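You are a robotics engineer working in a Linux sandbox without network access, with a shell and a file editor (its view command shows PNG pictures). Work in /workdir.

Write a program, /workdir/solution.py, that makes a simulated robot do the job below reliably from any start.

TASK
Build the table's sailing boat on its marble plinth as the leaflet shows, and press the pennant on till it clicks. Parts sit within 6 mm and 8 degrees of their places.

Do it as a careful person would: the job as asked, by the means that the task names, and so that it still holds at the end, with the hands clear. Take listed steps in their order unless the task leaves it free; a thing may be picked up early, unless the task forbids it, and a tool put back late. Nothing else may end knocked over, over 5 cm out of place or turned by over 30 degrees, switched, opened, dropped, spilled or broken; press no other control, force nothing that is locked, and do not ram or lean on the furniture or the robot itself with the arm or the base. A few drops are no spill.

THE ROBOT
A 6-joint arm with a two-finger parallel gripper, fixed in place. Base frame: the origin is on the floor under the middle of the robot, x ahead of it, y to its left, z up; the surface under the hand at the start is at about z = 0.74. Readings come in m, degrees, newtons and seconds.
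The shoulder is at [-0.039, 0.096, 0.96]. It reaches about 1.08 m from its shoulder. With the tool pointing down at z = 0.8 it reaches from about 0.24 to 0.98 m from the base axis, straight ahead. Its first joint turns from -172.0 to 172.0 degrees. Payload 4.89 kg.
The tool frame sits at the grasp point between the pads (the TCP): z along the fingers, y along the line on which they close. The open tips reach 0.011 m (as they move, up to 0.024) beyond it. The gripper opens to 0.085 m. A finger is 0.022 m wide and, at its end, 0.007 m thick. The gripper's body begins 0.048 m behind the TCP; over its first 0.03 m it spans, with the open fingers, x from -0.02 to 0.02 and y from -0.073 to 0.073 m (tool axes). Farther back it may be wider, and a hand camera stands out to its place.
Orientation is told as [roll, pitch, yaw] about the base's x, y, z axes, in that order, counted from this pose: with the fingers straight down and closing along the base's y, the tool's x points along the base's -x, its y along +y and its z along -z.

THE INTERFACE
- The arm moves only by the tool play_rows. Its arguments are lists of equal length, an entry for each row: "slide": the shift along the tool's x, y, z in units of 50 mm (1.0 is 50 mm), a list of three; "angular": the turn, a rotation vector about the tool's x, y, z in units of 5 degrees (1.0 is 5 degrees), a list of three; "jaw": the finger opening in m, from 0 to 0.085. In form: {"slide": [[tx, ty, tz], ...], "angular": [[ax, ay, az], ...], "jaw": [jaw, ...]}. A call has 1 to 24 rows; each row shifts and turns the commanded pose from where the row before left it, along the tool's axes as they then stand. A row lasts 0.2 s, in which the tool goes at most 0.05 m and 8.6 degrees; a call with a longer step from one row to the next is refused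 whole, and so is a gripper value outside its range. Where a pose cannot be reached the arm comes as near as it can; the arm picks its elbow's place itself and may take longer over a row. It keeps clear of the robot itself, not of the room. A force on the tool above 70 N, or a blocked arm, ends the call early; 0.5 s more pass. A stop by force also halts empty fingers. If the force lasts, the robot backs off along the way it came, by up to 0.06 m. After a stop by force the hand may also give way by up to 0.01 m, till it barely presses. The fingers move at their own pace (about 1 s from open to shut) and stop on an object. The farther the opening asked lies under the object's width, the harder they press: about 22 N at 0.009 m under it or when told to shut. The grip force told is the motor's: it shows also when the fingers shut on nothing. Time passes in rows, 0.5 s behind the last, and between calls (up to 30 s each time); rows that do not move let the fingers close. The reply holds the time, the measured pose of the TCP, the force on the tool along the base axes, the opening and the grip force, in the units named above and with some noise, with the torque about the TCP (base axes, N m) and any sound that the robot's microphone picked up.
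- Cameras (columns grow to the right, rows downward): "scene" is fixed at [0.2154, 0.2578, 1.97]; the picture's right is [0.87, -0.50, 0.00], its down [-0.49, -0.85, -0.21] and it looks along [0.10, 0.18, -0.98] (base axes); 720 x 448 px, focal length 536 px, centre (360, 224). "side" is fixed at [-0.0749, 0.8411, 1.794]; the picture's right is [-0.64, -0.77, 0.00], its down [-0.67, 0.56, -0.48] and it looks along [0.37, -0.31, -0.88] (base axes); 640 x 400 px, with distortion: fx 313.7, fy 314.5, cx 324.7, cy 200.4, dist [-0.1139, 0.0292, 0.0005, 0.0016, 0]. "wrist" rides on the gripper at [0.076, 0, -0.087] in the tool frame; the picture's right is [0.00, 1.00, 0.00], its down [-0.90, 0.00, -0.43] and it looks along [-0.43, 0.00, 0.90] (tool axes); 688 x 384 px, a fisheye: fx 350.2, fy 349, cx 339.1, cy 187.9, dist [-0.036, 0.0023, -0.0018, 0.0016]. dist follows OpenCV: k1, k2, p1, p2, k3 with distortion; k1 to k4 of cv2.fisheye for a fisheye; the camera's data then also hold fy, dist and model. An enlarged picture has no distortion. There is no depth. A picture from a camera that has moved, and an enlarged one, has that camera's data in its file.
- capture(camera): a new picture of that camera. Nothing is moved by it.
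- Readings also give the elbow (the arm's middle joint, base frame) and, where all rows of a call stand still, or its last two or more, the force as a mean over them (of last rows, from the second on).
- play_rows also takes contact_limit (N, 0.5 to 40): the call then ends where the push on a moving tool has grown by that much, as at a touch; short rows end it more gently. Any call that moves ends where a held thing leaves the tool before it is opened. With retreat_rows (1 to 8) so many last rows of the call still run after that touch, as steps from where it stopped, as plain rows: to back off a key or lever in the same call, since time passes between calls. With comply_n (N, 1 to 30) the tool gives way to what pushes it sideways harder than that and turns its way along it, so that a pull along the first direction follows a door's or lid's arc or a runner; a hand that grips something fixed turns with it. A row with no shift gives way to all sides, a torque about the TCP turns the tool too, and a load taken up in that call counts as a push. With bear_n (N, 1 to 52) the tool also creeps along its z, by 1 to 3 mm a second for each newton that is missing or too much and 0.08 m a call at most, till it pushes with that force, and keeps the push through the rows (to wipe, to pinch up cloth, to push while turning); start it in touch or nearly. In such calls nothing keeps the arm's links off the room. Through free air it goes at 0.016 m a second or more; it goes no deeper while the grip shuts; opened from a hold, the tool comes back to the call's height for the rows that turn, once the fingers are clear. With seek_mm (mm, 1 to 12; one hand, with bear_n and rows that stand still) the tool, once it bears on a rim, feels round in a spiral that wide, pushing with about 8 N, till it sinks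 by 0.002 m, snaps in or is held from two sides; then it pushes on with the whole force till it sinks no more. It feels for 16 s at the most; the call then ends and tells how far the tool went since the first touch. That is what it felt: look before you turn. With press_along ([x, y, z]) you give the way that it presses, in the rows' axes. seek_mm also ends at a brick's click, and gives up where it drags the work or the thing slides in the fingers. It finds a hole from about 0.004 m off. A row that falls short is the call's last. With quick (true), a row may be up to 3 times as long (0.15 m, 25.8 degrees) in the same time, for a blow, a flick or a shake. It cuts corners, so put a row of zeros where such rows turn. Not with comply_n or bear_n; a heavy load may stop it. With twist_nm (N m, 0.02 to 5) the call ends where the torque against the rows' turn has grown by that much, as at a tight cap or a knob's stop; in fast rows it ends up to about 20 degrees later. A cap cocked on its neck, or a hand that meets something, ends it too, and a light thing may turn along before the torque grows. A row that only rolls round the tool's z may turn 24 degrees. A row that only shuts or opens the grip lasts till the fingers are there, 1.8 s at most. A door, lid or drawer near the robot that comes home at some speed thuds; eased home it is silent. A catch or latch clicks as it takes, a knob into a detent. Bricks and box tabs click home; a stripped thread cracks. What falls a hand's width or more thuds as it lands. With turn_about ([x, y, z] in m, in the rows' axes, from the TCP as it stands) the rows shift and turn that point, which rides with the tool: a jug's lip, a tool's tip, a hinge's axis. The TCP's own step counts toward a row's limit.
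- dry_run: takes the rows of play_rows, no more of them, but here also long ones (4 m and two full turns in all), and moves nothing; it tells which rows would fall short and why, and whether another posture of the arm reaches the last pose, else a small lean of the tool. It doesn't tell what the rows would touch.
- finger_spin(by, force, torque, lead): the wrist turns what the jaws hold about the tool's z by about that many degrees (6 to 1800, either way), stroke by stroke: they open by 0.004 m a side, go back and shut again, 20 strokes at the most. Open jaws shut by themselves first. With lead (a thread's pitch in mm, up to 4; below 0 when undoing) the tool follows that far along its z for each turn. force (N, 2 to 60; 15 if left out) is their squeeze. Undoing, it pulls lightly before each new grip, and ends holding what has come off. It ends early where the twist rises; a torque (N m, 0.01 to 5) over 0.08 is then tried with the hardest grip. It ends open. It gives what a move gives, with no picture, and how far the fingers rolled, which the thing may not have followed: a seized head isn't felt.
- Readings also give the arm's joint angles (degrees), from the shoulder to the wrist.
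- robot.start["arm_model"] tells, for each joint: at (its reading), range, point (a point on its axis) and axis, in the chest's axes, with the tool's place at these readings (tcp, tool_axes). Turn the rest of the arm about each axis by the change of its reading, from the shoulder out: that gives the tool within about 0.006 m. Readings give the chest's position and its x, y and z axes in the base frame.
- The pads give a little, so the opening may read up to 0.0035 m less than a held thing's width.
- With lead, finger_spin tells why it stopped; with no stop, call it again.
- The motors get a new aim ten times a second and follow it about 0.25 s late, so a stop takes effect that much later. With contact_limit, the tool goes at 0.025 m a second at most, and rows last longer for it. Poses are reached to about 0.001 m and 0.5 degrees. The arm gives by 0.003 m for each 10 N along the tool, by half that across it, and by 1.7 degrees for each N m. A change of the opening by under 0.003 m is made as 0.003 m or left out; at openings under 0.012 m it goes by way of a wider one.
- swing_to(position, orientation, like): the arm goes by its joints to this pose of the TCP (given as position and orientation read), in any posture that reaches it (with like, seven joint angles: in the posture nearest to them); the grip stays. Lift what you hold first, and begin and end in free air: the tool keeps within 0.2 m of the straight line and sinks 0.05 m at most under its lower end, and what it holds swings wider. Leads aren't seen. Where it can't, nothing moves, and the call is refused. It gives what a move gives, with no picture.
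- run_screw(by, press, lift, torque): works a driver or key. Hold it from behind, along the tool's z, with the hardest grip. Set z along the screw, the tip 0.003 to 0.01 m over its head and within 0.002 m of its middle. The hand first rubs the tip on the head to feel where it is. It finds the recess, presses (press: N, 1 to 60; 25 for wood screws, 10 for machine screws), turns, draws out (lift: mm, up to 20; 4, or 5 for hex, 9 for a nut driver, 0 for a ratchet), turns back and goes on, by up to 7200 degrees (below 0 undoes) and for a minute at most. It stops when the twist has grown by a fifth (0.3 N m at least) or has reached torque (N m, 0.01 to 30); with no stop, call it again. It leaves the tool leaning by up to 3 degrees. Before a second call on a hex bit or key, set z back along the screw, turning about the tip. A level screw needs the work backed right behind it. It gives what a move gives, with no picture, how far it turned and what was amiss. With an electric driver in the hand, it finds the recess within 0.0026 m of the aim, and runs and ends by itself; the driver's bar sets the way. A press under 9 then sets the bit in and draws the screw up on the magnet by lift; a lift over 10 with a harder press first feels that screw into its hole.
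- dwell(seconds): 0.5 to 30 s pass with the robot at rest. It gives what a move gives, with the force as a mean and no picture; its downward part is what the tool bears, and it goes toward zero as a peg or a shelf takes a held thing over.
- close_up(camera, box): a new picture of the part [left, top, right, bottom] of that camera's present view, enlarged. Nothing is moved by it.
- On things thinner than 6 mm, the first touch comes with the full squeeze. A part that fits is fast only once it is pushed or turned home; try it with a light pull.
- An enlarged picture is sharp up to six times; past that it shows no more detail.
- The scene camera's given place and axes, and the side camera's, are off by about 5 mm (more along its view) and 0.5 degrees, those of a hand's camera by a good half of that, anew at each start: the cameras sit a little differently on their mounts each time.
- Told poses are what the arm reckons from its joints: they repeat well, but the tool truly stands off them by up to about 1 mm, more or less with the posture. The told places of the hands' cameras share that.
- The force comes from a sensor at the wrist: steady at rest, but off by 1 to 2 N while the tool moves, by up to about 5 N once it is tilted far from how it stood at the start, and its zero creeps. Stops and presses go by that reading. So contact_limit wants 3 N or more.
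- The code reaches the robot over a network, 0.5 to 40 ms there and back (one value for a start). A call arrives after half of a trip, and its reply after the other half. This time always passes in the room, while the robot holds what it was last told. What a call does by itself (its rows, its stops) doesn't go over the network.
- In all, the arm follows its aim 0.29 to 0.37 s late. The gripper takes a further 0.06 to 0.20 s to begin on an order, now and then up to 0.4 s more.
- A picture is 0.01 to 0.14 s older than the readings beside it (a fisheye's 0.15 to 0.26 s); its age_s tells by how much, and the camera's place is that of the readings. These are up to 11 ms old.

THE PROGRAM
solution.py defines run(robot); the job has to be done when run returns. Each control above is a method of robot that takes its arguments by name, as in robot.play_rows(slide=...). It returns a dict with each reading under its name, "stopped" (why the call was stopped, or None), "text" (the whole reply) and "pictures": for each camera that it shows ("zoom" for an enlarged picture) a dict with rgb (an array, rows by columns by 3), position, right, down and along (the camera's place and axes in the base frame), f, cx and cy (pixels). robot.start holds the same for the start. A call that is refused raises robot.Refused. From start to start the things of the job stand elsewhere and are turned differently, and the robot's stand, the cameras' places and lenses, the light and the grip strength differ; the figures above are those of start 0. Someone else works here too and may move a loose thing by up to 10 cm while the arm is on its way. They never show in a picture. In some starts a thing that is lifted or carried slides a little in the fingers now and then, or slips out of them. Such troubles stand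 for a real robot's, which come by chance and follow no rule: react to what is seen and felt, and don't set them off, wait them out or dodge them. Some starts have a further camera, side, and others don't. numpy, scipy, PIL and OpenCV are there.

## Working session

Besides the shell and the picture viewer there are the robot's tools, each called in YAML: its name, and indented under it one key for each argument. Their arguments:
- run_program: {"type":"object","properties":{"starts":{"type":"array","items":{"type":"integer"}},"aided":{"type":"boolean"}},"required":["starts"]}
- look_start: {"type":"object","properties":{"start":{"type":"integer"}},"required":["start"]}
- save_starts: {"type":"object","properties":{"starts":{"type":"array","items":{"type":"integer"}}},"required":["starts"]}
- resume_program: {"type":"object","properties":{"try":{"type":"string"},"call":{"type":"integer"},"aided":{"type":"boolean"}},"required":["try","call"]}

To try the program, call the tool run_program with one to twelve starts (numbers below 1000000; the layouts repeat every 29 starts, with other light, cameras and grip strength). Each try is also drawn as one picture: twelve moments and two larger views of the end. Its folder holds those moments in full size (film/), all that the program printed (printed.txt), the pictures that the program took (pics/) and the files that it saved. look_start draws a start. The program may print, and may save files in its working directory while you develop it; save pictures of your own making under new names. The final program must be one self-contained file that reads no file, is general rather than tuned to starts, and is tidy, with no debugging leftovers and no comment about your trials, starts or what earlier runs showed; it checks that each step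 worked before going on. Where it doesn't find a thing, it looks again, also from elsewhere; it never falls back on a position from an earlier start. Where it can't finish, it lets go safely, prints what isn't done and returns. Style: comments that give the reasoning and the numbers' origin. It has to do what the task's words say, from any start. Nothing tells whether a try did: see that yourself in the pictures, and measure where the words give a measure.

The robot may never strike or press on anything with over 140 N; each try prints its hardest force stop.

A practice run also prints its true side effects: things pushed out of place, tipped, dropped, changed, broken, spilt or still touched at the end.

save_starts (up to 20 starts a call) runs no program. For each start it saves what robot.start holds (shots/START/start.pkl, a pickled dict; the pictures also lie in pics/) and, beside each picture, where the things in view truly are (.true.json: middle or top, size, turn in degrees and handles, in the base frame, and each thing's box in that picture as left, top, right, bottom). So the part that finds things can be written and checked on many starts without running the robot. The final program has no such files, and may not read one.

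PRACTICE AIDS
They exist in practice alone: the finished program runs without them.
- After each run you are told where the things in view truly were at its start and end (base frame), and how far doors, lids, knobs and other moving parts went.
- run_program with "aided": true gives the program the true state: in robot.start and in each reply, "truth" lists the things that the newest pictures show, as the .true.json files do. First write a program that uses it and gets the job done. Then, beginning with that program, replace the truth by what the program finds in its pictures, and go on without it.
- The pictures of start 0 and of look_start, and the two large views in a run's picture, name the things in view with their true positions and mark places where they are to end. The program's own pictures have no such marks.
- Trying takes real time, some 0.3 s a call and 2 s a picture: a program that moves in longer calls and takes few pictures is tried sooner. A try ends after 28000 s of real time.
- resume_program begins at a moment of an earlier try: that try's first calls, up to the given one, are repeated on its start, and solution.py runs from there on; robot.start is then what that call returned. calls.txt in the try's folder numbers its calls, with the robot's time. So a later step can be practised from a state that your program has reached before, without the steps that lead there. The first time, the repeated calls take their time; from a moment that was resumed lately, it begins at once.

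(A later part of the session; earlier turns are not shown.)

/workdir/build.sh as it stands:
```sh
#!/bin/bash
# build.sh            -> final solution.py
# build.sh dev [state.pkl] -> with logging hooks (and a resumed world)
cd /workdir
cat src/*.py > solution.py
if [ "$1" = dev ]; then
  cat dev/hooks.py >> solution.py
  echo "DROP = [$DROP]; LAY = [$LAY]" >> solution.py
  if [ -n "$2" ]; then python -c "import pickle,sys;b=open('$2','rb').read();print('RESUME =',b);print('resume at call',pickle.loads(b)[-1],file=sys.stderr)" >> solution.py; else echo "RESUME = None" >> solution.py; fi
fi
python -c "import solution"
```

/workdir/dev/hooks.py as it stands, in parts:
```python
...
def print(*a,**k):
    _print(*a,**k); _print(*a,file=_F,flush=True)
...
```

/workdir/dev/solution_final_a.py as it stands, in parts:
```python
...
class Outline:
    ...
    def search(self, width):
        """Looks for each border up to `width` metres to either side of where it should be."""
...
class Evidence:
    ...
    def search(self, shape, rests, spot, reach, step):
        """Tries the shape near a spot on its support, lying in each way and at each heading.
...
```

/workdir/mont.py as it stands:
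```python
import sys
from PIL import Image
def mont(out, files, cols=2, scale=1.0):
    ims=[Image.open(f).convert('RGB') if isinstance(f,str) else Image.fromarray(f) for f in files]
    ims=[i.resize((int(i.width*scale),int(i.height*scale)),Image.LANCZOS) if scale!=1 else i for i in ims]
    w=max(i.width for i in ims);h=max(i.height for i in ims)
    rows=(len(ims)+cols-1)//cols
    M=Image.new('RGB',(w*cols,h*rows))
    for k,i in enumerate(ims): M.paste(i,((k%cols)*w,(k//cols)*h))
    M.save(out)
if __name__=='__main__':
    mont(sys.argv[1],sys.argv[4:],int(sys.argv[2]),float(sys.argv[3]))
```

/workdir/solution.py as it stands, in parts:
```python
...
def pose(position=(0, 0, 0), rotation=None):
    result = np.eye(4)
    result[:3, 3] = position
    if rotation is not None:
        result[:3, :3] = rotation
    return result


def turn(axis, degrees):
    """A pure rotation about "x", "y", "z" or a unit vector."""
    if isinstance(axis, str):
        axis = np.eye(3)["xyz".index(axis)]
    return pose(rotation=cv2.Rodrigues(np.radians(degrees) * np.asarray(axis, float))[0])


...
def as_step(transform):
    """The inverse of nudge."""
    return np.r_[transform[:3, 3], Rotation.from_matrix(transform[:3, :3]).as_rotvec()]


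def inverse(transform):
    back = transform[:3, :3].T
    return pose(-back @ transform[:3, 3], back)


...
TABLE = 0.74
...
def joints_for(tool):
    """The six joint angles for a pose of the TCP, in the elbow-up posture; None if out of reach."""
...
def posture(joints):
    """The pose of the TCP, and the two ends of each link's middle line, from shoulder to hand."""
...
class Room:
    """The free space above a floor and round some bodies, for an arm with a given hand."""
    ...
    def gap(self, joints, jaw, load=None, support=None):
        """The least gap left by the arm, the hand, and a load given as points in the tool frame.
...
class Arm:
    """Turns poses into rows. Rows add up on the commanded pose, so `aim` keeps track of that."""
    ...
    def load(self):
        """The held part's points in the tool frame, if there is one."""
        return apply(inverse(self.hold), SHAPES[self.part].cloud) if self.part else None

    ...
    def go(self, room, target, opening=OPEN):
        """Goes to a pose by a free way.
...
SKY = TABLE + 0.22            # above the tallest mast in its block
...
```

View /workdir/shots/27/pics/000_side.png

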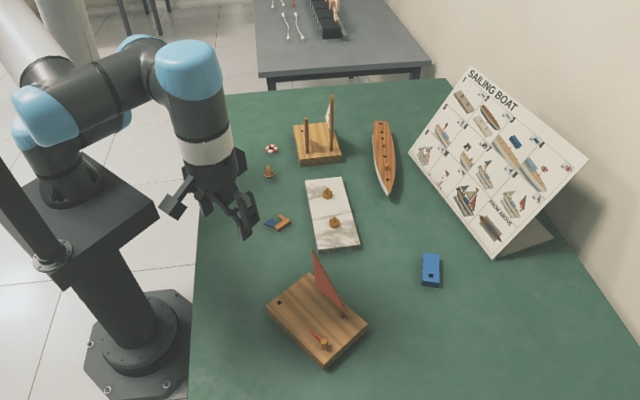

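View /workdir/shots/27/pics/000_scene.png

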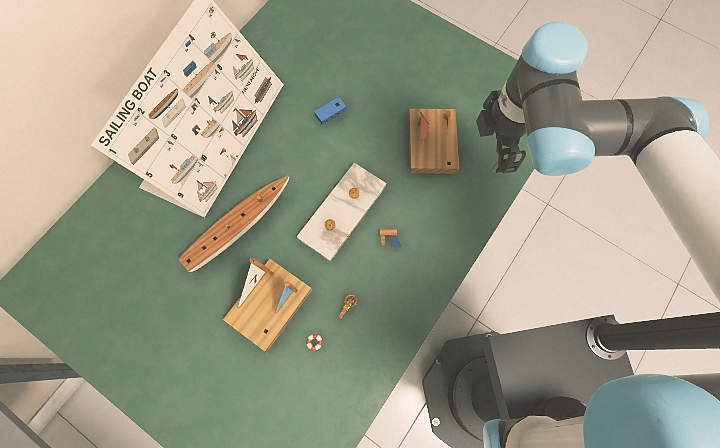

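```bash
cd /workdir; cat runs/012_start0/printed.txt | cut -c1-260 | head -60; grep -n "dry_run" -B22 -A14 runs/012_start0/solution.py | tail -70; cat runs/011_start0/printed.txt | cut -c1-400 | head -30
```

```text
[  -8.   30.  133.  189.  149. -109.] [ 0.52 -0.14  0.89] 0.04 (row 24: the arm would meet the robot's body; short by 0.007 m and 1.0 degrees; 
1 every row is in reach
349-        solids.append(np.vstack([box((-15, 15), (half + 4, half + 14), (tip - 20,)),
350-                                 box((-16, 16), (half - 2, half + 32), (tip - 58, tip - 40))]) * flip)
351-        solids.append(np.vstack([box((-21, 21), (half - 2, half + 14), (tip - 46, tip - 34)),
352-                                 box((-21, 21), (4, 22), (-85, -70))]) * flip)
353-        solids.append(np.vstack([box((-15, 15), (half + 15, half + 33), (tip - 58, tip - 42)),
354-                                 box((-15, 15), (30, 70), (-100, -80))]) * flip)
355-    return Shape([(points, "hand") for points in solids])
356-
357-
358-# The arm's sizes, from the axes and points in robot.start["arm_model"].
359-SHOULDER = np.array([0.06, 0.0, 0.96])
360-UPPER_ARM, FOREARM, WRIST_OUT, WRIST_ON, WRIST_TO_TCP = 0.425, 0.392, 0.134, 0.1, 0.2421
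361-# The hand's camera in the tool frame, as the task gives it; the columns are right, down, along.
362-CAMERA = pose((0.076, 0, -0.087)) @ turn("y", -25.5) @ turn("z", 90)
363-LINK_RADII = np.array([0.085, 0.07, 0.075, 0.055, 0.06, 0.06, 0.044])     # read off pictures
364-LINK_BALLS = (3, 10, 3, 12, 5, 4, 7)
365-# The joints' ranges with a reserve. The elbow and the wrist also keep away from their stretched
366-# postures, in which a short row would need a long swing. The first two joints are limited by
367:# the robot's body behind the shoulder, whose extent was mapped with dry_run.
368-JOINT_LOW = np.array([-88, -30, 14, -50, 25, -171])
369-JOINT_HIGH = np.array([118, 105, 155, 255, 155, 171])
370-
371-
372-def joints_for(tool):
373-    """The six joint angles for a pose of the TCP, in the elbow-up posture; None if out of reach."""
374-    along = tool[:3, 2]
375-    wrist = tool[:3, 3] - WRIST_TO_TCP * along - SHOULDER
376-    out = np.hypot(wrist[0], wrist[1])
377-    if out < WRIST_OUT + 0.05:
378-        return None
379-    base = np.arctan2(wrist[1], wrist[0]) - np.arcsin(WRIST_OUT / out)
380-    ahead = np.array([np.cos(base), np.sin(base), 0.0])
381-    sideways = np.arcsin(np.clip(along[0] * ahead[1] - along[1] * ahead[0], -1, 1))
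--
1998-            try:
1999-                return self.scout.survey(aside)
2000-            except Trouble as trouble:
2001-                print(f"Looking again, as {trouble}.")
2002-        raise Hopeless("the kit cannot be made out")
2003-
2004-
2005-def run(robot):
2006-    builder = Builder(robot)
2007-    builder.survey()
2008-    for name in STEPS:
2009-        builder.build(name)
2010-    builder.arm.go(Room(builder.world.bodies()), builder.eyes.aside_poses()[0])
2011-def run(robot):
2012-    import re
2013-    arm=Arm(robot)
2014-    home=np.array([20,10,90,100,90,0.])
2015-    room=Room([],TABLE)
2016-    arm.go(Room([],SKY),posture(home)[0])
2017-    def probe(js):
2018-        P=[arm.aim]+[posture(j)[0] for j in js]
2019-        steps=np.array([as_step(inverse(a)@b) for a,b in zip(P,P[1:])])
2020:        r=robot.dry_run(slide=(steps[:,:3]/.05).tolist(),angular=(np.degrees(steps[:,3:])/5).tolist(),jaw=[.085]*len(steps))
2021-        return r['text']
2022-    rng=np.random.default_rng(0); n=0; bad=[]
2023-    while n<400:
2024-        r=rng.uniform(.25,.65) if n%4 else rng.uniform(.65,1.05); a=np.radians(rng.uniform(-75,125))
2025-        T=pose((.06+r*np.cos(a),r*np.sin(a),rng.uniform(.76,1.2)))@turn('z',rng.uniform(0,360))@turn('y',180-rng.uniform(0,63))@turn('z',rng.uniform(0,360))
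2026-        j=joints_for(T)
2027-        if j is None or room.gap(j,.085)<.003: continue
2028-        n+=1
2029-        js=[home+(j-home)*t for t in np.arange(1,25)/24]
2030-        t=probe(js); m=re.findall(r'row (\d+)',t)
2031-        if m and 'short' in t:
2032-            k=js[int(m[0])-1]; print(k.round(), posture(k)[0][:3,3].round(2), round(room.gap(k,.085),3), t[t.index('('):][:80]); bad.append(k)
2033-    print(len(bad),t)
would fall short: row 6, 7, 8, 9, 10, 11, 12, 13, 14, 15, 16, 17, 18, 19, 20, 21, 22, 23, 24 (row 6: the arm would meet the robot's body; short by 0.01 m and 3.0 degrees; no clear posture reaches the last pose from here; it does with the tool turned by [8.0, -13.0, 0.0] degrees about the base axes)
-40 1 30.0 would fall short: row 6, 7, 8, 9, 10, 11, 12, 13, 14, 15, 16, 17, 18, 19, 20, 21, 22, 23, 24 (row 6: the arm would meet the robot's body; sh
-40 -1 135.0 would fall short: row 20, 21, 22, 23, 24 (row 20: the arm would meet the robot's body; short by 0.026 m and 7.0 degrees; no clear posture re
-30 1 37.5 would fall short: row 7, 8, 9, 10, 11, 12, 13, 14, 15, 16, 17, 18, 19, 20, 21, 22, 23, 24 (row 7: the arm would meet the robot's body; short
-30 -1 97.5 would fall short: row 15, 16, 17, 18, 19, 20, 21, 22, 23, 24 (row 15: the arm would meet the robot's body; short by 0.037 m and 7.0 degrees;
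-22 1 37.5 would fall short: row 7, 8, 9, 10, 11, 12, 13, 14, 15, 16, 17, 18, 19, 20, 21, 22, 23, 24 (row 7: the arm would meet the robot's body; short
-22 -1 105.0 would fall short: row 16, 17, 18, 19, 20, 21, 22, 23, 24 (row 16: the arm would meet the robot's body; short by 0.044 m and 7.0 degrees; ano
-15 1 75.0 would fall short: row 12, 13, 14, 15, 16, 17, 18, 19, 20, 21, 22, 23, 24 (row 12: the arm would meet the robot's body; short by 0.02 m and 3
-15 -1 112.5 would fall short: row 17, 18, 19, 20, 21, 22, 23, 24 (row 17: the arm would meet the robot's body; short by 0.045 m and 7.0 degrees; another
-10 1 90.0 would fall short: row 14, 15, 16, 17, 18, 19, 20, 21, 22, 23, 24 (row 14: the arm would meet the robot's body; short by 0.013 m and 2.0 degr
-10 -1 112.5 would fall short: row 17, 18, 19, 20, 21, 22, 23, 24 (row 17: the arm would meet the robot's body; short by 0.025 m and 3.0 degrees; another
-5 1 105.0 would fall short: row 16, 17, 18, 19, 20, 21, 22, 23, 24 (row 16: the arm would meet the robot's body; short by 0.028 m and 3.0 degrees; ano
-5 -1 120.0 would fall short: row 18, 19, 20, 21, 22, 23, 24 (row 18: the arm would meet the robot's body; short by 0.043 m and 5.0 degrees; another pos
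0 1 120.0 would fall short: row 18, 19, 20, 21, 22, 23, 24 (row 18: the arm would meet the robot's body; short by 0.048 m and 6.0 degrees; another pos
0 -1 120.0 would fall short: row 18, 19, 20, 21, 22, 23, 24 (row 18: the arm would meet the robot's body; short by 0.047 m and 6.0 degrees; another pos
10 1 127.5 would fall short: row 19, 20, 21, 22, 23, 24 (row 19: the arm would meet the robot's body; short by 0.03 m and 3.0 degrees; no clear posture
10 -1 120.0 would fall short: row 18, 19, 20, 21, 22, 23, 24 (row 18: the arm would meet the robot's body; short by 0.053 m and 6.0 degrees; another pos
20 1 127.5 would fall short: row 19, 20, 21, 22, 23, 24 (row 19: the arm would meet the robot's body; short by 0.021 m and 2.0 degrees; another posture
20 -1 112.5 would fall short: row 17, 18, 19, 20, 21, 22, 23, 24 (row 17: the arm would meet the robot's body; short by 0.044 m and 4.0 degrees; another
35 1 127.5 would fall short: row 19, 20, 21, 22, 23, 24 (row 19: the arm would meet the robot's body; short by 0.036 m and 3.0 degrees; no clear postur
35 -1 120.0 would fall short: row 18, 19, 20, 21, 22, 23, 24 (row 18: the arm would meet the robot's body; short by 0.084 m and 7.0 degrees; no clear po
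50 1 127.5 would fall short: row 19, 20, 21, 22, 23, 24 (row 19: the arm would meet the robot's body; short by 0.051 m and 3.0 degrees; no clear postur
50 -1 135.0 would fall short: row 20, 21, 22, 23, 24 (row 20: the arm would meet the robot's body; short by 0.082 m and 6.0 degrees; no clear posture re
70 1 127.5 would fall short: row 19, 20, 21, 22, 23, 24 (row 19: the arm would meet the robot's body; short by 0.069 m and 4.0 degrees; no clear postur
70 -1 157.5 would fall short: row 23, 24 (row 23: the arm would meet the robot's body; short by 0.115 m and 8.0 degrees; no clear posture reaches the la
```

```bash
cd /workdir; cat src/70_eyes.py src/60_world.py
```

```text
# --------------------------------------------------------------------------- taking pictures

SKY = TABLE + 0.22            # above the tallest mast in its block
FOLDED = (3, 95, 98, 90)      # joints two to five for a hand drawn in, 0.35 m over the table
WOODEN = [PAINT[paint] for paint in ("wood", "pine", "brass", "orange")]


def some(points, count=40):
    """An even sample of a cloud."""
    return points[::max(1, len(points) // count)]


def cheapest(options, extra):
    """Of (cost, option) pairs, the option that is cheapest with its extra cost; or None.

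    The extra costs take long to work out, so they are asked for only while they can matter.
    """
    best = np.inf, None
    for cost, option in sorted(options, key=itemgetter(0)):
        if cost >= best[0]:
            break
        best = min(best, (cost + extra(option), option), key=itemgetter(0))
    return best[1]


def plainly_seen(eye, points, screens, behind):
    """The share of the points that no screen hides, and that have no wood behind them."""
    rays = unit(points - eye)
    free = trace(eye, rays, screens)[0] > np.linalg.norm(points - eye, axis=1) - 0.002
    return float(np.mean(free & ~np.isin(trace(eye, rays, behind)[3], WOODEN)))


class Eyes:
    """Takes pictures, and brings the arm to where a camera sees what is wanted."""

    def __init__(self, arm, world):
        self.arm, self.world = arm, world
        self.lenses = arm.robot.start["pictures"]
        self.wrist_fix = np.eye(4)        # how the hand's camera sits off its told pose
        self.scene = Picture(self.lenses["scene"])        # keeps the scene camera's true pose
        self.scene.hidden = arm_mask(self.scene, arm.joints)
        self.table_pixels = None
        self.outline_table(self.scene)

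    def outline_table(self, picture):
        self.table_pixels = table_outline(picture)
        self.world.cloth = picture.at_height(self.table_pixels, TABLE)[:, :2].astype(np.float32)

    def from_above(self, data):
        picture = Picture(data, self.arm.tool, self.arm.width).seen_from(self.scene.camera)
        picture.hidden = arm_mask(picture, self.arm.joints)
        return picture

    def overview(self, new_outline=False):
        """A picture of the scene camera, in which all but the table top is masked."""
        self.arm.rest()
        picture = self.from_above(self.arm.robot.capture(camera="scene")["pictures"]["scene"])
        picture.hand += self.arm.carried(self.arm.tool)
        if new_outline:
            self.outline_table(picture)
        table = cv2.fillConvexPoly(np.zeros(picture.hidden.shape, np.uint8), self.table_pixels, 1)
        picture.hidden |= table == 0
        return picture

    def aside_poses(self):
        """Two poses that keep the arm out of the scene camera's way, the nearer one first."""
        moments = cv2.moments(self.world.cloth)
        x, y = np.array([moments["m10"], moments["m01"]]) / moments["m00"] - SHOULDER[:2]
        now = self.arm.joints
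        # The hand stands 15 degrees left of the upper arm, so it comes 60 degrees to either side.
        bases = np.degrees(np.arctan2(y, x)) + (-80, 45)
        bases = np.clip(bases, JOINT_LOW[0] + 1, JOINT_HIGH[0] - 1)
        return [posture([base, *FOLDED, np.clip(now[5], -160, 160)])[0]
                for base in sorted(bases, key=lambda base: abs(base - now[0]))]

    def enlarge(self, camera, pixels, border):
        """The data of an enlarged, square picture round some pixels of a camera's view."""
        size = np.array(self.lenses[camera]["rgb"].shape[1::-1])
        pixels = np.clip(pixels, 0, size)
        half = np.ptp(pixels, axis=0).max() / 2 + border
        half = np.clip(half, size.max() / 12, size.min() / 2 - 1)       # sixfold is the sharpest
        middle = np.clip((pixels.min(0) + pixels.max(0)) / 2, half + 0.5, size - half - 0.5)
        corners = np.r_[middle - half, middle + half].tolist()
        self.arm.rest()
        return self.arm.robot.close_up(camera=camera, box=corners)["pictures"]["zoom"]

    def close_up(self, points, margin=0.01):
        """An enlarged picture from the hand of the points, as far as its camera sees them."""
        lens = self.lenses["wrist"]
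        local = apply(inverse(self.arm.tool @ CAMERA), points)
        off_axis = np.arctan2(np.hypot(local[:, 0], local[:, 1]), local[:, 2])[:, None]
        pixels = unit(local[:, :2]) * lens["f"] * off_axis * (1 + lens["dist"][0] * off_axis ** 2)
        data = self.enlarge("wrist", pixels + (lens["cx"], lens["cy"]),
                            margin * lens["f"] / np.median(local[:, 2]))
        picture = Picture(data, self.arm.tool, self.arm.width)
        picture.cloth = self.world.cloth
        return picture.seen_from(picture.mount @ self.wrist_fix)

    def close_up_from_above(self, points):
        picture = self.from_above(self.enlarge("scene", self.scene.project(points), 15))
        picture.play = 0.002      # its pose was found at the table's level, and the arm errs too
        return picture

    def move(self, options, extra, gap, floor=TABLE):
        """Goes to the cheapest of some (cost, tool pose) pairs that leaves the given gap."""
        arm, room = self.arm, Room(self.world.bodies(), floor)
        load = arm.load

        def free(joints):
            if arm.part:
                return room.gap(joints, arm.width, load) > gap
            return room.gap(joints, OPEN) > gap and room.finger_gap(joints, 0, OPEN) > gap / 3

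        reachable = [(cost + 0.5 * travel(arm.joints, joints), (tool, joints))
                     for cost, tool in options if (joints := joints_for(tool)) is not None]
        best = cheapest(reachable, lambda option: extra(*option) if free(option[1]) else np.inf)
        if best is None:
            raise Trouble("the arm finds no place to look from")
        arm.go(room, best[0])

    def view(self, points, others, margin=0.01, headings=None, lean=0, floor=TABLE):
        """Goes to where the hand's camera sees the points past the other bodies, and looks.

        The look is to have one of the `headings`, and the hand about the given `lean`; the camera
        looks 25.5 degrees flatter than the hand leans.
        """
        middle = (points.min(0) + points.max(0)) / 2
        # The picture spans 31 degrees to each side, and the fingers reach 0.13 m past the camera.
        distance = max(0.19, 2.0 * (np.linalg.norm(points - middle, axis=1).max() + margin))
        hand = hand_shape(round((self.arm.width if self.arm.part else OPEN) * 1000))
        options = []
        for yaw, tilt, more in product(range(0, 360, 15), (-15, 0, 15, 30), (0, 0.05, 0.12, 0.2)):
            astray = np.abs((yaw - np.array(headings or yaw) + 180) % 360 - 180).min()
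            options.append(((astray + abs(tilt - lean)) / 40 + more / 0.1,
                            pose(middle) @ turn("z", yaw) @ turn("y", 180 - tilt)
                            @ pose(-apply(CAMERA, (0, 0, distance + more)))))

        def hidden(tool, _):
            eye = apply(tool, CAMERA[:3, 3])
            screens = [*others, (hand, tool), *self.arm.carried(tool)]
            return (5 - 4 * in_sight(eye, some(points), screens)
                    - plainly_seen(eye, some(points), [], others))

        self.move(options, hidden, 0.028, floor)
        picture = self.close_up(points, margin)
        picture.hand += self.arm.carried(self.arm.tool)
        return picture

    def view_berth(self, hover, mouth, carrier):
        """A picture from beside a berth, of the held part and of the hole or peg it is to meet.

        Right over the berth the part would hide the hole, and wood does not show before wood.
        """
        arm, bodies = self.arm, self.world.bodies()
        hand, others = hand_shape(round(arm.width * 1000)), self.world.bodies([carrier])
        load = arm.load
        heights = apply(hover, load)[:, 2]
        foot = some(load[heights < heights.min() + 0.02])

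        def unclear(tool, _):
            camera = tool @ CAMERA
            local = apply(inverse(camera), mouth)
            framed = np.mean(np.all(np.abs(local[:, :2]) < local[:, 2:] * (0.8, 0.5), axis=1))
            screens = [*others, (hand, tool), *arm.carried(tool)]
            return 0.3 * (2 - plainly_seen(camera[:3, 3], apply(tool, foot), [], bodies)
                          - framed * plainly_seen(camera[:3, 3], some(mouth), screens, others))

        self.move([(up + out, shifted(hover, out * turn("z", yaw)[:3, 0] + up * UP))
                   for up, out, yaw in product((0, 0.02, 0.05, 0.1, 0.16), (0.03, 0.05, 0.08, 0.12),
                                               range(0, 360, 30))], unclear, 0.012)
        return self.close_up(np.vstack([apply(arm.tool, load), mouth]))

    def view_held(self):
        """Pictures of the held part from both cameras.

        The hand's camera sees a flat part edge on, and cannot tell how far it has slid or swung
        between the pads. So the hand leans aside till the scene camera sees the part's side.
        It stays well over the table, and each new call looks from a new angle.
        """
        arm, bodies, eye = self.arm, self.world.bodies(), self.scene.eye
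        hand, load = hand_shape(round(arm.width * 1000)), some(arm.load, 80)

        def unclear(tool, joints):
            points = apply(tool, load)
            rays = unit(points - eye)
            middles, radii = arm_cover(joints)
            passes = np.linalg.norm(np.cross(middles - eye, rays[:, None]), axis=2)
            on_cloth = [cv2.pointPolygonTest(self.table_pixels, pixel, True) > 15
                        for pixel in self.scene.project(points).tolist()]
            share = np.mean(np.all(passes > radii, axis=1) & on_cloth)
            return 2 - (1.5 * share * plainly_seen(eye, points, [(hand, tool)], bodies)
                        + 0.5 * plainly_seen(apply(tool, CAMERA[:3, 3]), points, [], bodies))

        options = []
        for x, y, z, yaw, lean in product((-0.2, -0.1, 0, 0.1, 0.2), (-0.2, -0.1, 0, 0.1, 0.2),
                                          (0.16, 0.26), range(0, 360, 30), (-60, -45, 45, 60)):
            tool = (pose(self.world.places["plinth"][:3, 3] + (x, y, z))
                    @ turn("z", yaw) @ turn("x", 180 + lean))
            if difference(tool, arm.tool)[1] > 40:
                edgewise = 1 - abs(tool[:3, 1] @ unit(tool[:3, 3] - eye))
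                near_edge = max(0, 0.25 - self.world.on_cloth(tool[:3, 3]))
                options.append((edgewise + 5 * near_edge, tool))
        self.move(options, unclear, 0.025)
        points = apply(arm.tool, arm.load)
        return [self.close_up(points), self.close_up_from_above(points)]


# --------------------------------------------------------------------------- what stands where

class Berth:
    """A place for a part: on a peg or in a hole of a carrier, or on the table if there is none.

    `entry` is how far the part has to rise to come free.
    """

    def __init__(self, carrier, offset, entry=0.0):
        self.carrier, self.offset, self.entry = carrier, offset, entry


def seat(carrier, x, y, z, entry, yaw=0):
    return Berth(carrier, pose(np.array([x, y, z]) / 1000) @ turn("z", yaw), entry / 1000)


# The leaflet's steps, in its order. The lifebuoy looks the same after each quarter turn.
STEPS = {
    "hull": [seat("plinth", 10, 0, 76, 16)],
    "cabin": [seat("hull", DECK_HOLES["main sail"], 0, 0, 12)],
    "lifebuoy": [seat("hull", 70, 0, 0, 16, yaw) for yaw in (0, 90, 180, 270)],
    **{name: [seat("hull", DECK_HOLES[name], 0, 0, TENON)]
       for name in ("wheel", "rudder", "mizzen", "jib")},
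    "main sail": [seat("hull", DECK_HOLES["main sail"], 0, 0, TENON + 20)],     # through the cabin
    "pennant": [seat("main sail", 0, 0, 165, 13)],
}
# How the kit is handed over in its two blocks, and the hole in each that is left empty.
STOWED = {
    "mizzen": seat("sail block", 60, -35, 30, TENON),
    "main sail": seat("sail block", 60, 35, 30, TENON),
    "jib": seat("fittings block", 40, 35, 30, TENON),
    "pennant": seat("fittings block", 60, -35, 30, 10),
}
SPARE_HOLES = [seat(block, x, -35, 30, TENON, yaw) for block, x in SPARE_X.items()
               for yaw in (0, 90, 180, 270)]
# A pennant that lies flat cannot be pinched at its flag's tip; with the flag on its pin, it can.
PENNANT_PROPS = [Berth("fittings block", pose((0.06, -0.035, 0.041)) @ turn("z", yaw) @ turn("y", 9)
                       @ turn("x", roll) @ pose((0.022, 0, -0.0116)))
                 for yaw in (90, 135, 180) for roll in (-90, 90)]
WITH_TENON = ("wheel", "rudder", "mizzen", "jib", "main sail")


def spare_berths(name):
    """The holes and pegs in the blocks that take a part."""
    return ([STOWED[name]] if name in STOWED else []) + (SPARE_HOLES if name in WITH_TENON else [])


class World:
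    """The places of the things, and which of them rides on which."""

    def __init__(self):
        self.places, self.berths = {}, {}
        self.cloth = None         # the table's outline

    def set(self, name, place):
        """Notes a thing's place and the peg or hole that it is on, if any. Its riders go along."""
        for rider in self.family(name)[1:]:
            self.places[rider] = place @ inverse(self.places[name]) @ self.places[rider]
        self.places[name], self.berths[name] = place, None
        least = np.inf
        for berth in STEPS.get(name, []) + spare_berths(name):
            if berth.carrier in self.places:
                offset = inverse(self.place_of(berth)) @ place
                x, y, z = offset[:3, 3]
                swing = difference(offset, np.eye(4))[1]
                entered = np.hypot(x, y) < 0.006 and -0.004 < z < berth.entry
                if entered and offset[2, 2] > 0.96 and swing < least:       # upright to 16 degrees
                    self.berths[name], least = berth, swing

    def settle(self, name, berth):
        """Notes that a part has been left in a berth. In its hole, a tenon leans 2 degrees aft."""
        lean = 2 if berth.carrier and name in WITH_TENON else 0
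        self.set(name, self.place_of(berth) @ turn("y", -lean))

    def forget(self, name):
        del self.places[name], self.berths[name]

    def family(self, name):
        """A thing and all that rides on it."""
        riders = [other for other, berth in self.berths.items() if berth and berth.carrier == name]
        return [name] + [member for rider in riders for member in self.family(rider)]

    def seated(self, name, shift=0.003, swing=5.0):
        """Whether a part sits as the leaflet shows, with a reserve on the 6 mm and 8 degrees."""
        berth = self.berths.get(name)
        if berth not in STEPS[name]:
            return False
        off = difference(self.place_of(berth), self.places[name])
        return off[0] < shift and off[1] < swing

    def berth_now(self, name):
        """The berth that a part is to be taken from, as it truly stands there."""
        return Berth(None, self.places[name], self.berths[name].entry if self.berths[name] else 0.0)

    def bodies(self, without=()):
        return [(SHAPES[name], place) for name, place in self.places.items() if name not in without]

    def place_of(self, berth):
        return berth.offset if berth.carrier is None else self.places[berth.carrier] @ berth.offset

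    def assembly(self, name):
        """One shape for a thing with its riders, in the thing's frame."""
        members = self.family(name)
        if len(members) == 1:
            return SHAPES[name]
        back = inverse(self.places[name])
        return joined({member: back @ self.places[member] for member in members})

    def on_cloth(self, point):
        """How far a point lies inside the table's outline."""
        return cv2.pointPolygonTest(self.cloth, tuple(point[:2].tolist()), True)

    def ground(self, point, without=()):
        """The point of the table, or of a thing on it, that lies right under a point."""
        fall = trace(point, -UP[None], self.bodies(without))[0][0]
        return point - min(fall, point[2] - TABLE) * UP

    def free_spot(self, name):
        """A spot on the table, in easy reach and near the part, with room for the hand round it."""
        tree = Room(self.bodies([name])).tree
        near = self.places.get(name, self.places["plinth"])[:3, 3]
        spots = [SHOULDER * (1, 1, 0) + (out * np.cos(angle), out * np.sin(angle), TABLE)
                 for out in np.arange(0.4, 0.75, 0.04) for angle in np.radians(range(-150, 150, 4))]
        need = SHAPES[name].radius + 0.1

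        def merit(spot):
            room = min(tree.query(spot + 0.03 * UP)[0], self.on_cloth(spot) + 0.02, need)
            return room - 0.03 * np.linalg.norm(spot - near)

        return max(spots, key=merit)


def joined(offsets):
    """One shape from several of the kit's, each at its offset."""
    return Shape([(apply(offset, points / 1000) * 1000, paint)
                  for name, offset in offsets.items() for points, paint in SOLIDS[name]])
```

```bash
cd /workdir; python - <<'E'
import json
for s in (27,56,85,114):
    t=json.load(open(f'shots/{s}/pics/000_scene.true.json'))
    T=t if isinstance(t,list) else t.get('things',t)
    print(s,[{k:v for k,v in x.items() if k!='box'} for x in T if 'pennant' in x['name'] or 'plinth' in x['name'] or 'cabin' in x['name']])
E
cat > dev/map_right.py <<'E'


def run(robot):
    import re, pickle
    arm=Arm(robot)
    home=np.array([-80,10,90,100,90,0.])
    room=Room([],TABLE)
    arm.go(Room([],SKY),posture(home)[0])
    def probe(js):
        P=[arm.aim]+[posture(j)[0] for j in js]
        steps=np.array([as_step(inverse(a)@b) for a,b in zip(P,P[1:])])
        r=robot.dry_run(slide=(steps[:,:3]/.05).tolist(),angular=(np.degrees(steps[:,3:])/5).tolist(),jaw=[.085]*len(steps))
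        return r['text']
    rng=np.random.default_rng(0); n=0; out=[]
    while n<500:
        r=rng.uniform(.25,.65) if n%2 else rng.uniform(.6,1.05); a=np.radians(rng.uniform(-40,40))
        T=pose((.06+r*np.cos(a),r*np.sin(a),rng.uniform(.76,1.2)))@turn('z',rng.uniform(0,360))@turn('y',180-rng.uniform(0,63))@turn('z',rng.uniform(0,360))
        j=joints_for(T)
        if j is None or room.gap(j,.085)<.003: continue
        n+=1
        j[0]=-80
        js=[home+(j-home)*t for t in np.arange(1,11)/10]+[np.r_[b,j[1:]] for b in -88-3.5*np.arange(14)]
        try: t=probe(js)
        except robot.Refused as e: print('refused',e); continue
        m=re.findall(r'row (\d+)',t)
        if m and 'short' in t:
            k=js[int(m[0])-1]; out.append((k,int(m[0]),t[t.index('('):][:120]))
        else: out.append((js[-1],0,''))
        print(out[-1][0].round(),*out[-1][1:])
    pickle.dump(out,open('map.pkl','wb'))
E
cat src/*.py dev/map_right.py > solution.py; python -c "import solution"
```

```text
27 [{'name': 'blue cabin', 'centre': [0.415, -0.852, 0.75], 'size': [0.078, 0.036, 0.02], 'yaw': -155.0, 'tilt': 0, 'foot_top_z': [0.74, 0.76]}, {'name': 'red pennant', 'centre': [0.125, -0.753, 0.781], 'size': [0.05, 0.015, 0.022], 'yaw': -100.0, 'tilt': 0, 'foot_top_z': [0.77, 0.792]}, {'name': 'marble plinth', 'centre': [0.428, -0.569, 0.763], 'size': [0.24, 0.1, 0.046], 'yaw': -135.0, 'tilt': 0, 'foot_top_z': [0.74, 0.786]}]
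56 [{'name': 'blue cabin', 'centre': [0.415, -0.852, 0.75], 'size': [0.078, 0.036, 0.02], 'yaw': -155.0, 'tilt': 0, 'foot_top_z': [0.74, 0.76]}, {'name': 'red pennant', 'centre': [0.125, -0.753, 0.781], 'size': [0.05, 0.015, 0.022], 'yaw': -100.0, 'tilt': 0, 'foot_top_z': [0.77, 0.792]}]
85 [{'name': 'blue cabin', 'centre': [0.415, -0.852, 0.75], 'size': [0.078, 0.036, 0.02], 'yaw': -155.0, 'tilt': 0, 'foot_top_z': [0.74, 0.76]}, {'name': 'red pennant', 'centre': [0.125, -0.753, 0.781], 'size': [0.05, 0.015, 0.022], 'yaw': -100.0, 'tilt': 0, 'foot_top_z': [0.77, 0.792]}, {'name': 'marble plinth', 'centre': [0.428, -0.569, 0.763], 'size': [0.24, 0.1, 0.046], 'yaw': -135.0, 'tilt': 0, 'foot_top_z': [0.74, 0.786]}]
114 [{'name': 'blue cabin', 'centre': [0.415, -0.852, 0.75], 'size': [0.078, 0.036, 0.02], 'yaw': -155.0, 'tilt': 0, 'foot_top_z': [0.74, 0.76]}, {'name': 'red pennant', 'centre': [0.125, -0.753, 0.781], 'size': [0.05, 0.015, 0.022], 'yaw': -100.0, 'tilt': 0, 'foot_top_z': [0.77, 0.792]}]
```

run_program:
  starts: [27]
  aided: true

```text
start 27: the program ran to its end; ended at 7 s after 501 calls; force stops 0; side effects: none; picture: runs/054_start27/film.png
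truly, at the start (base frame, m): boat hull middle [0.676, -0.578, 0.771], turned -146.0 degrees; blue cabin middle [0.415, -0.852, 0.75], turned -155.0 degrees; red lifebuoy middle [0.54, -0.271, 0.745], turned 51.0 degrees; steering wheel middle [0.454, -0.337, 0.748], turned -133.0 degrees; boat rudder middle [0.323, -0.481, 0.746], turned -11.0 degrees; blue mizzen sail middle [0.586, -0.368, 0.816], turned -134.0 degrees; orange jib sail middle [0.2, -0.732, 0.83], turned -100.0 degrees; white main sail middle [0.65, -0.403, 0.846], turned -134.0 degrees; red pennant middle [0.125, -0.753, 0.781], turned -100.0 degrees; fittings block middle [0.167, -0.717, 0.76], turned -100.0 degrees; marble plinth middle [0.428, -0.569, 0.763], turned -135.0 degrees
truly, at the end (base frame, m): boat hull middle [0.676, -0.578, 0.771], turned -146.0 degrees; blue cabin middle [0.415, -0.852, 0.75], turned -155.0 degrees; red lifebuoy middle [0.54, -0.271, 0.745], turned 51.0 degrees; steering wheel middle [0.454, -0.337, 0.748], turned -133.0 degrees; boat rudder middle [0.323, -0.481, 0.746], turned -11.0 degrees; blue mizzen sail middle [0.586, -0.368, 0.816], turned -134.0 degrees; orange jib sail middle [0.2, -0.732, 0.83], turned -100.0 degrees; white main sail middle [0.65, -0.403, 0.846], turned -134.0 degrees; red pennant middle [0.125, -0.753, 0.781], turned -100.0 degrees; marble plinth middle [0.428, -0.569, 0.763], turned -135.0 degrees; fittings block middle [0.167, -0.717, 0.76], turned -100.0 degrees
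   68.   85.   91. -162.] 17 (row 17: the arm would meet the robot's body; short by 0.004 m and 0.0 degrees; no clear posture reaches the last pose f
[-120.   41.   72.  119.  144.   84.] 20 (row 20: the arm would meet the robot's body; short by 0.04 m and 3.0 degrees; no clear posture reaches the last pose fr
[-112.   -1.  126.  126.   90.  132.] 18 (row 18: the arm would meet the robot's body; short by 0.016 m and 2.0 degrees; no clear posture reaches the last pose f
[-116.   33.   86.  170.   73. -121.] 19 (row 19: the arm would meet the robot's body; short by 0.048 m and 4.0 degrees; no clear posture reaches the last pose f
[-116.   10.   94.  116.   91. -113.] 19 (row 19: the arm would meet the robot's body; short by 0.018 m and 2.0 degrees; no clear posture reaches the last pose f
[-116.   39.   69.  112.   93.  -48.] 19 (row 19: the arm would meet the robot's body; short by 0.01 m and 1.0 degrees; no clear posture reaches the last pose fr
[-116.    0.  117.  177.  105.   -6.] 19 (row 19: the arm would meet the robot's body; short by 0.014 m and 1.0 degrees; no clear posture reaches the last pose f
[-116.   11.   78.  102.   83. -152.] 19 (row 19: the arm would meet the robot's body; short by 0.018 m and 2.0 degrees; no clear posture reaches the last pose f
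[-109.  -27.  147.  132.  145.  106.] 17 (row 17: the arm would meet the robot's body; short by 0.014 m and 3.0 degrees; no clear posture reaches the last pose f
[-112.   27.  105.  174.  137. -120.] 18 (row 18: the arm would meet the robot's body; short by 0.027 m and 2.0 degrees; no clear posture reaches the last pose f
[-112.  -26.  119.   80.   72.   -4.] 18 (row 18: the arm would meet the robot's body; short by 0.02 m and 4.0 degrees; no clear posture reaches the last pose fr
[-123.   44.  117.  213.  132.   45.] 21 (row 21: the arm would meet the robot's body; short by 0.012 m and 1.0 degrees; no clear posture reaches the last pose f
[-112.   19.  102.  121.  134.  -35.] 18 (row 18: the arm would meet the robot's body; short by 0.037 m and 4.0 degrees; no clear posture reaches the last pose f
[-134.   54.   41.   75.  119.   45.] 0 
[-112.   25.   98.  111.   97.  -31.] 18 (row 18: the arm would meet the robot's body; short by 0.032 m and 3.0 degrees; no clear posture reaches the last pose f
[-134.   58.   21.   78.   97.   36.] 0 
[-109.  -15.  129.  115.   59.  -50.] 17 (row 17: the arm would meet the robot's body; short by 0.022 m and 3.0 degrees; no clear posture reaches the last pose f
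```

```bash
cd /workdir; ./build.sh; python - <<'E'
import pickle,re,numpy as np
import matplotlib
E
python - <<'E'
import pickle,re,numpy as np
o=pickle.load(open('/workdir/runs/054_start27/map.pkl','rb'))
rows=[]
for k,r,t in o:
    if r and r<=10: print('transit',k.round(),r,t[:90]); continue
    d=float(re.search(r'and ([\d.]+) degrees',t)[1]) if r else 0
    if r and 'body' not in t: print('other',k.round(),t[:90]); continue
    rows.append((k[1],k[0]+min(d,3.5),k[2],k[3],k[4],r))
R=np.array(rows)
for lo in range(-30,80,5):
    m=(R[:,0]>=lo)&(R[:,0]<lo+5)
    if m.any():
        w=R[m][np.argmax(R[m][:,1])]
        print(lo,m.sum(),'worst',w.round(),'median',np.median(R[m][:,1]).round())
E
```

```text
-30 5 worst [ -27. -106.  147.  132.  145.   17.] median -109.0
-25 10 worst [ -24. -101.  102.   83.   88.   15.] median -108.0
-20 14 worst [ -16. -106.  106.   54.   90.   17.] median -107.0
-15 18 worst [ -13. -106.  121.  146.   49.   17.] median -107.0
-10 15 worst [  -8. -106.  132.  149.   64.   17.] median -110.0
-5 18 worst [  -3. -106.  135.  144.  124.   17.] median -113.0
0 22 worst [   1. -106.  141.  143.  110.   17.] median -115.0
5 40 worst [   9. -106.  143.  180.  143.   17.] median -114.0
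10 32 worst [ 10. -85. 142. 127.  90.  11.] median -114.0
15 33 worst [  18. -107.  144.  189.   77.   17.] median -110.0
20 44 worst [  24. -106.  153.  223.   50.   17.] median -109.0
25 41 worst [  26. -108.  143.  190.  121.   17.] median -110.0
30 45 worst [  34. -106.  154.  229.  104.   17.] median -112.0
35 31 worst [  36. -113.   48.  112.   74.   19.] median -114.0
40 30 worst [  40. -116.   51.  111.   98.   19.] median -118.0
45 32 worst [  45. -120.   46.  101.   85.   21.] median -124.0
50 36 worst [  50. -129.   46.   45.   66.   23.] median -134.0
55 16 worst [  57. -134.   54.  101.  106.    0.] median -134.0
60 7 worst [  62. -134.   77.  182.   59.    0.] median -134.0
65 3 worst [  67. -134.   19.  123.  129.    0.] median -134.0
70 4 worst [  74. -134.   26.  100.  114.    0.] median -134.0
75 3 worst [  80. -134.   30.  148.  127.    0.] median -134.0Traceback (most recent call last):
  File "<stdin>", line 2, in <module>
ModuleNotFoundError: No module named 'matplotlib'
```

```bash
cd /workdir; python - <<'E'
import pickle,re,numpy as np
o=pickle.load(open('/workdir/runs/054_start27/map.pkl','rb'))
for k,r,t in o:
    if r and (k[0]>-108.5): print(k.round(),r,t[:120])
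E
cat runs/054_start27/printed.txt | wc -l; cat dev/lib.py | head -30; cat dev/corp.py
```

```text
[ -88.   10.  142.  127.   90. -148.] 11 (row 11: the arm would meet the robot's body; short by 0.016 m and 3.0 degrees; no clear posture reaches the last pose f
[-102.  -24.  102.   83.   88. -143.] 15 (row 15: the arm would meet the robot's body; short by 0.007 m and 1.0 degrees; no clear posture reaches the last pose f
500
import sys,pickle,json,time,os,glob
sys.path[:0]=['/workdir','/workdir/dev']
for _f in sorted(glob.glob('/workdir/src/*.py')): exec(compile(open(_f).read(),_f,'exec'))
from mont import mont
np.set_printoptions(precision=3,suppress=True,linewidth=200)
def overlay(pic,bodies,only=None,r=8,im=None,col=(255,0,255)):
    im=np.ascontiguousarray(pic.rgb.astype(np.uint8)) if im is None else im
    for k,(sh,pl) in enumerate(bodies):
        if only is not None and k not in only: continue
        o=Outline(pic,sh,pl,bodies[:k]+bodies[k+1:]+pic.hand)
        for p in o.pixels: cv2.circle(im,tuple(np.round(p*8).astype(int)),r,col,-1,cv2.LINE_AA,3)
    return im
NAMES={'boat hull':'hull','blue cabin':'cabin','red lifebuoy':'lifebuoy','steering wheel':'wheel','boat rudder':'rudder','blue mizzen sail':'mizzen','orange jib sail':'jib','white main sail':'main sail','red pennant':'pennant','sail block':'sail block','fittings block':'fittings block','marble plinth':'plinth','leaflet':'leaflet'}
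def truth(i):
    th={}
    for f in glob.glob(f'/workdir/shots/{i}/pics/*.true.json'):
        for x in json.load(open(f))['things']: th[NAMES.get(x['name'],x['name'])]=x
    return th
def start(i): return pickle.load(open(f'/workdir/shots/{i}/start.pkl','rb'))
from PIL import Image as _Image
def picfile(run,call):
    calls=[l.split() for l in open(f'/workdir/runs/{run}/calls.txt') if l[0].isdigit()]
    k=sum(1 for c in calls if int(c[0])<=call and c[-1] in('capture','close_up'))
    return [f for f in sorted(glob.glob(f'/workdir/runs/{run}/pics/*.json'),key=lambda f:int(os.path.basename(f).split('_')[0])) if not os.path.basename(f).startswith('000') and 'true' not in f][k-1]
def loadpic(f,jaw=.085,fix=np.eye(4)):
    d=json.load(open(f)); d['rgb']=np.array(_Image.open(f[:-4]+'png').convert('RGB'))
    p=Picture(d); p=Picture(d,p.mount@inverse(CAMERA),jaw); return p.seen_from(p.mount@fix)
def loadstate(run,name):
    places,cloth,wf,sc,tp,call=pickle.load(open(f'/workdir/runs/{run}/state_{name.replace(" ","")}.pkl','rb'))
    w=World(); w.cloth=cloth
from lib import *
from PIL import Image as _Image
def records(run):
    f=open(f'/workdir/runs/{run}/corpus.pk','rb')
    while True:
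        try: yield pickle.load(f)
        except Exception: return
_idx={}
def files(run):
    if run not in _idx:
        fs=sorted((f for f in glob.glob(f'/workdir/runs/{run}/pics/*.json') if 'true' not in f),key=lambda f:int(os.path.basename(f).split('_')[0]))
        _idx[run]=[(f,json.load(open(f))) for f in fs]
    return _idx[run]
def pics_of(run,r):
    out=[]
    for p in r['pics']:
        def cost(fd):
            f,d=fd; n=int(os.path.basename(f).split('_')[0])
            return ('zoom' not in f)*5+np.linalg.norm(np.array(d['position'])-p['camera'][:3,3])/.01+np.linalg.norm(np.array(d['right'])-p['camera'][:3,0])/.03+abs(n-p['call'])/400
        f,d=min(files(run),key=cost); d=dict(d); d['rgb']=np.array(_Image.open(f[:-4]+'png').convert('RGB'))
        q=Picture(d); q.camera=p['camera']; q.play=p['play']; q.cloth=p['cloth']; q.file=f
        if p['hidden'] is not None: q.hidden=np.unpackbits(p['hidden'])[:q.hidden.size].reshape(q.hidden.shape)>0
        q.hand=[(hand_shape(round(p['jaw']*1000)) if k==0 else SHAPES[n],pl) for k,(n,pl) in enumerate(p['hand'])]
        out.append(q)
    return out
def others_of(r): return [(SHAPES[n],p) for n,p in r['others']]
```

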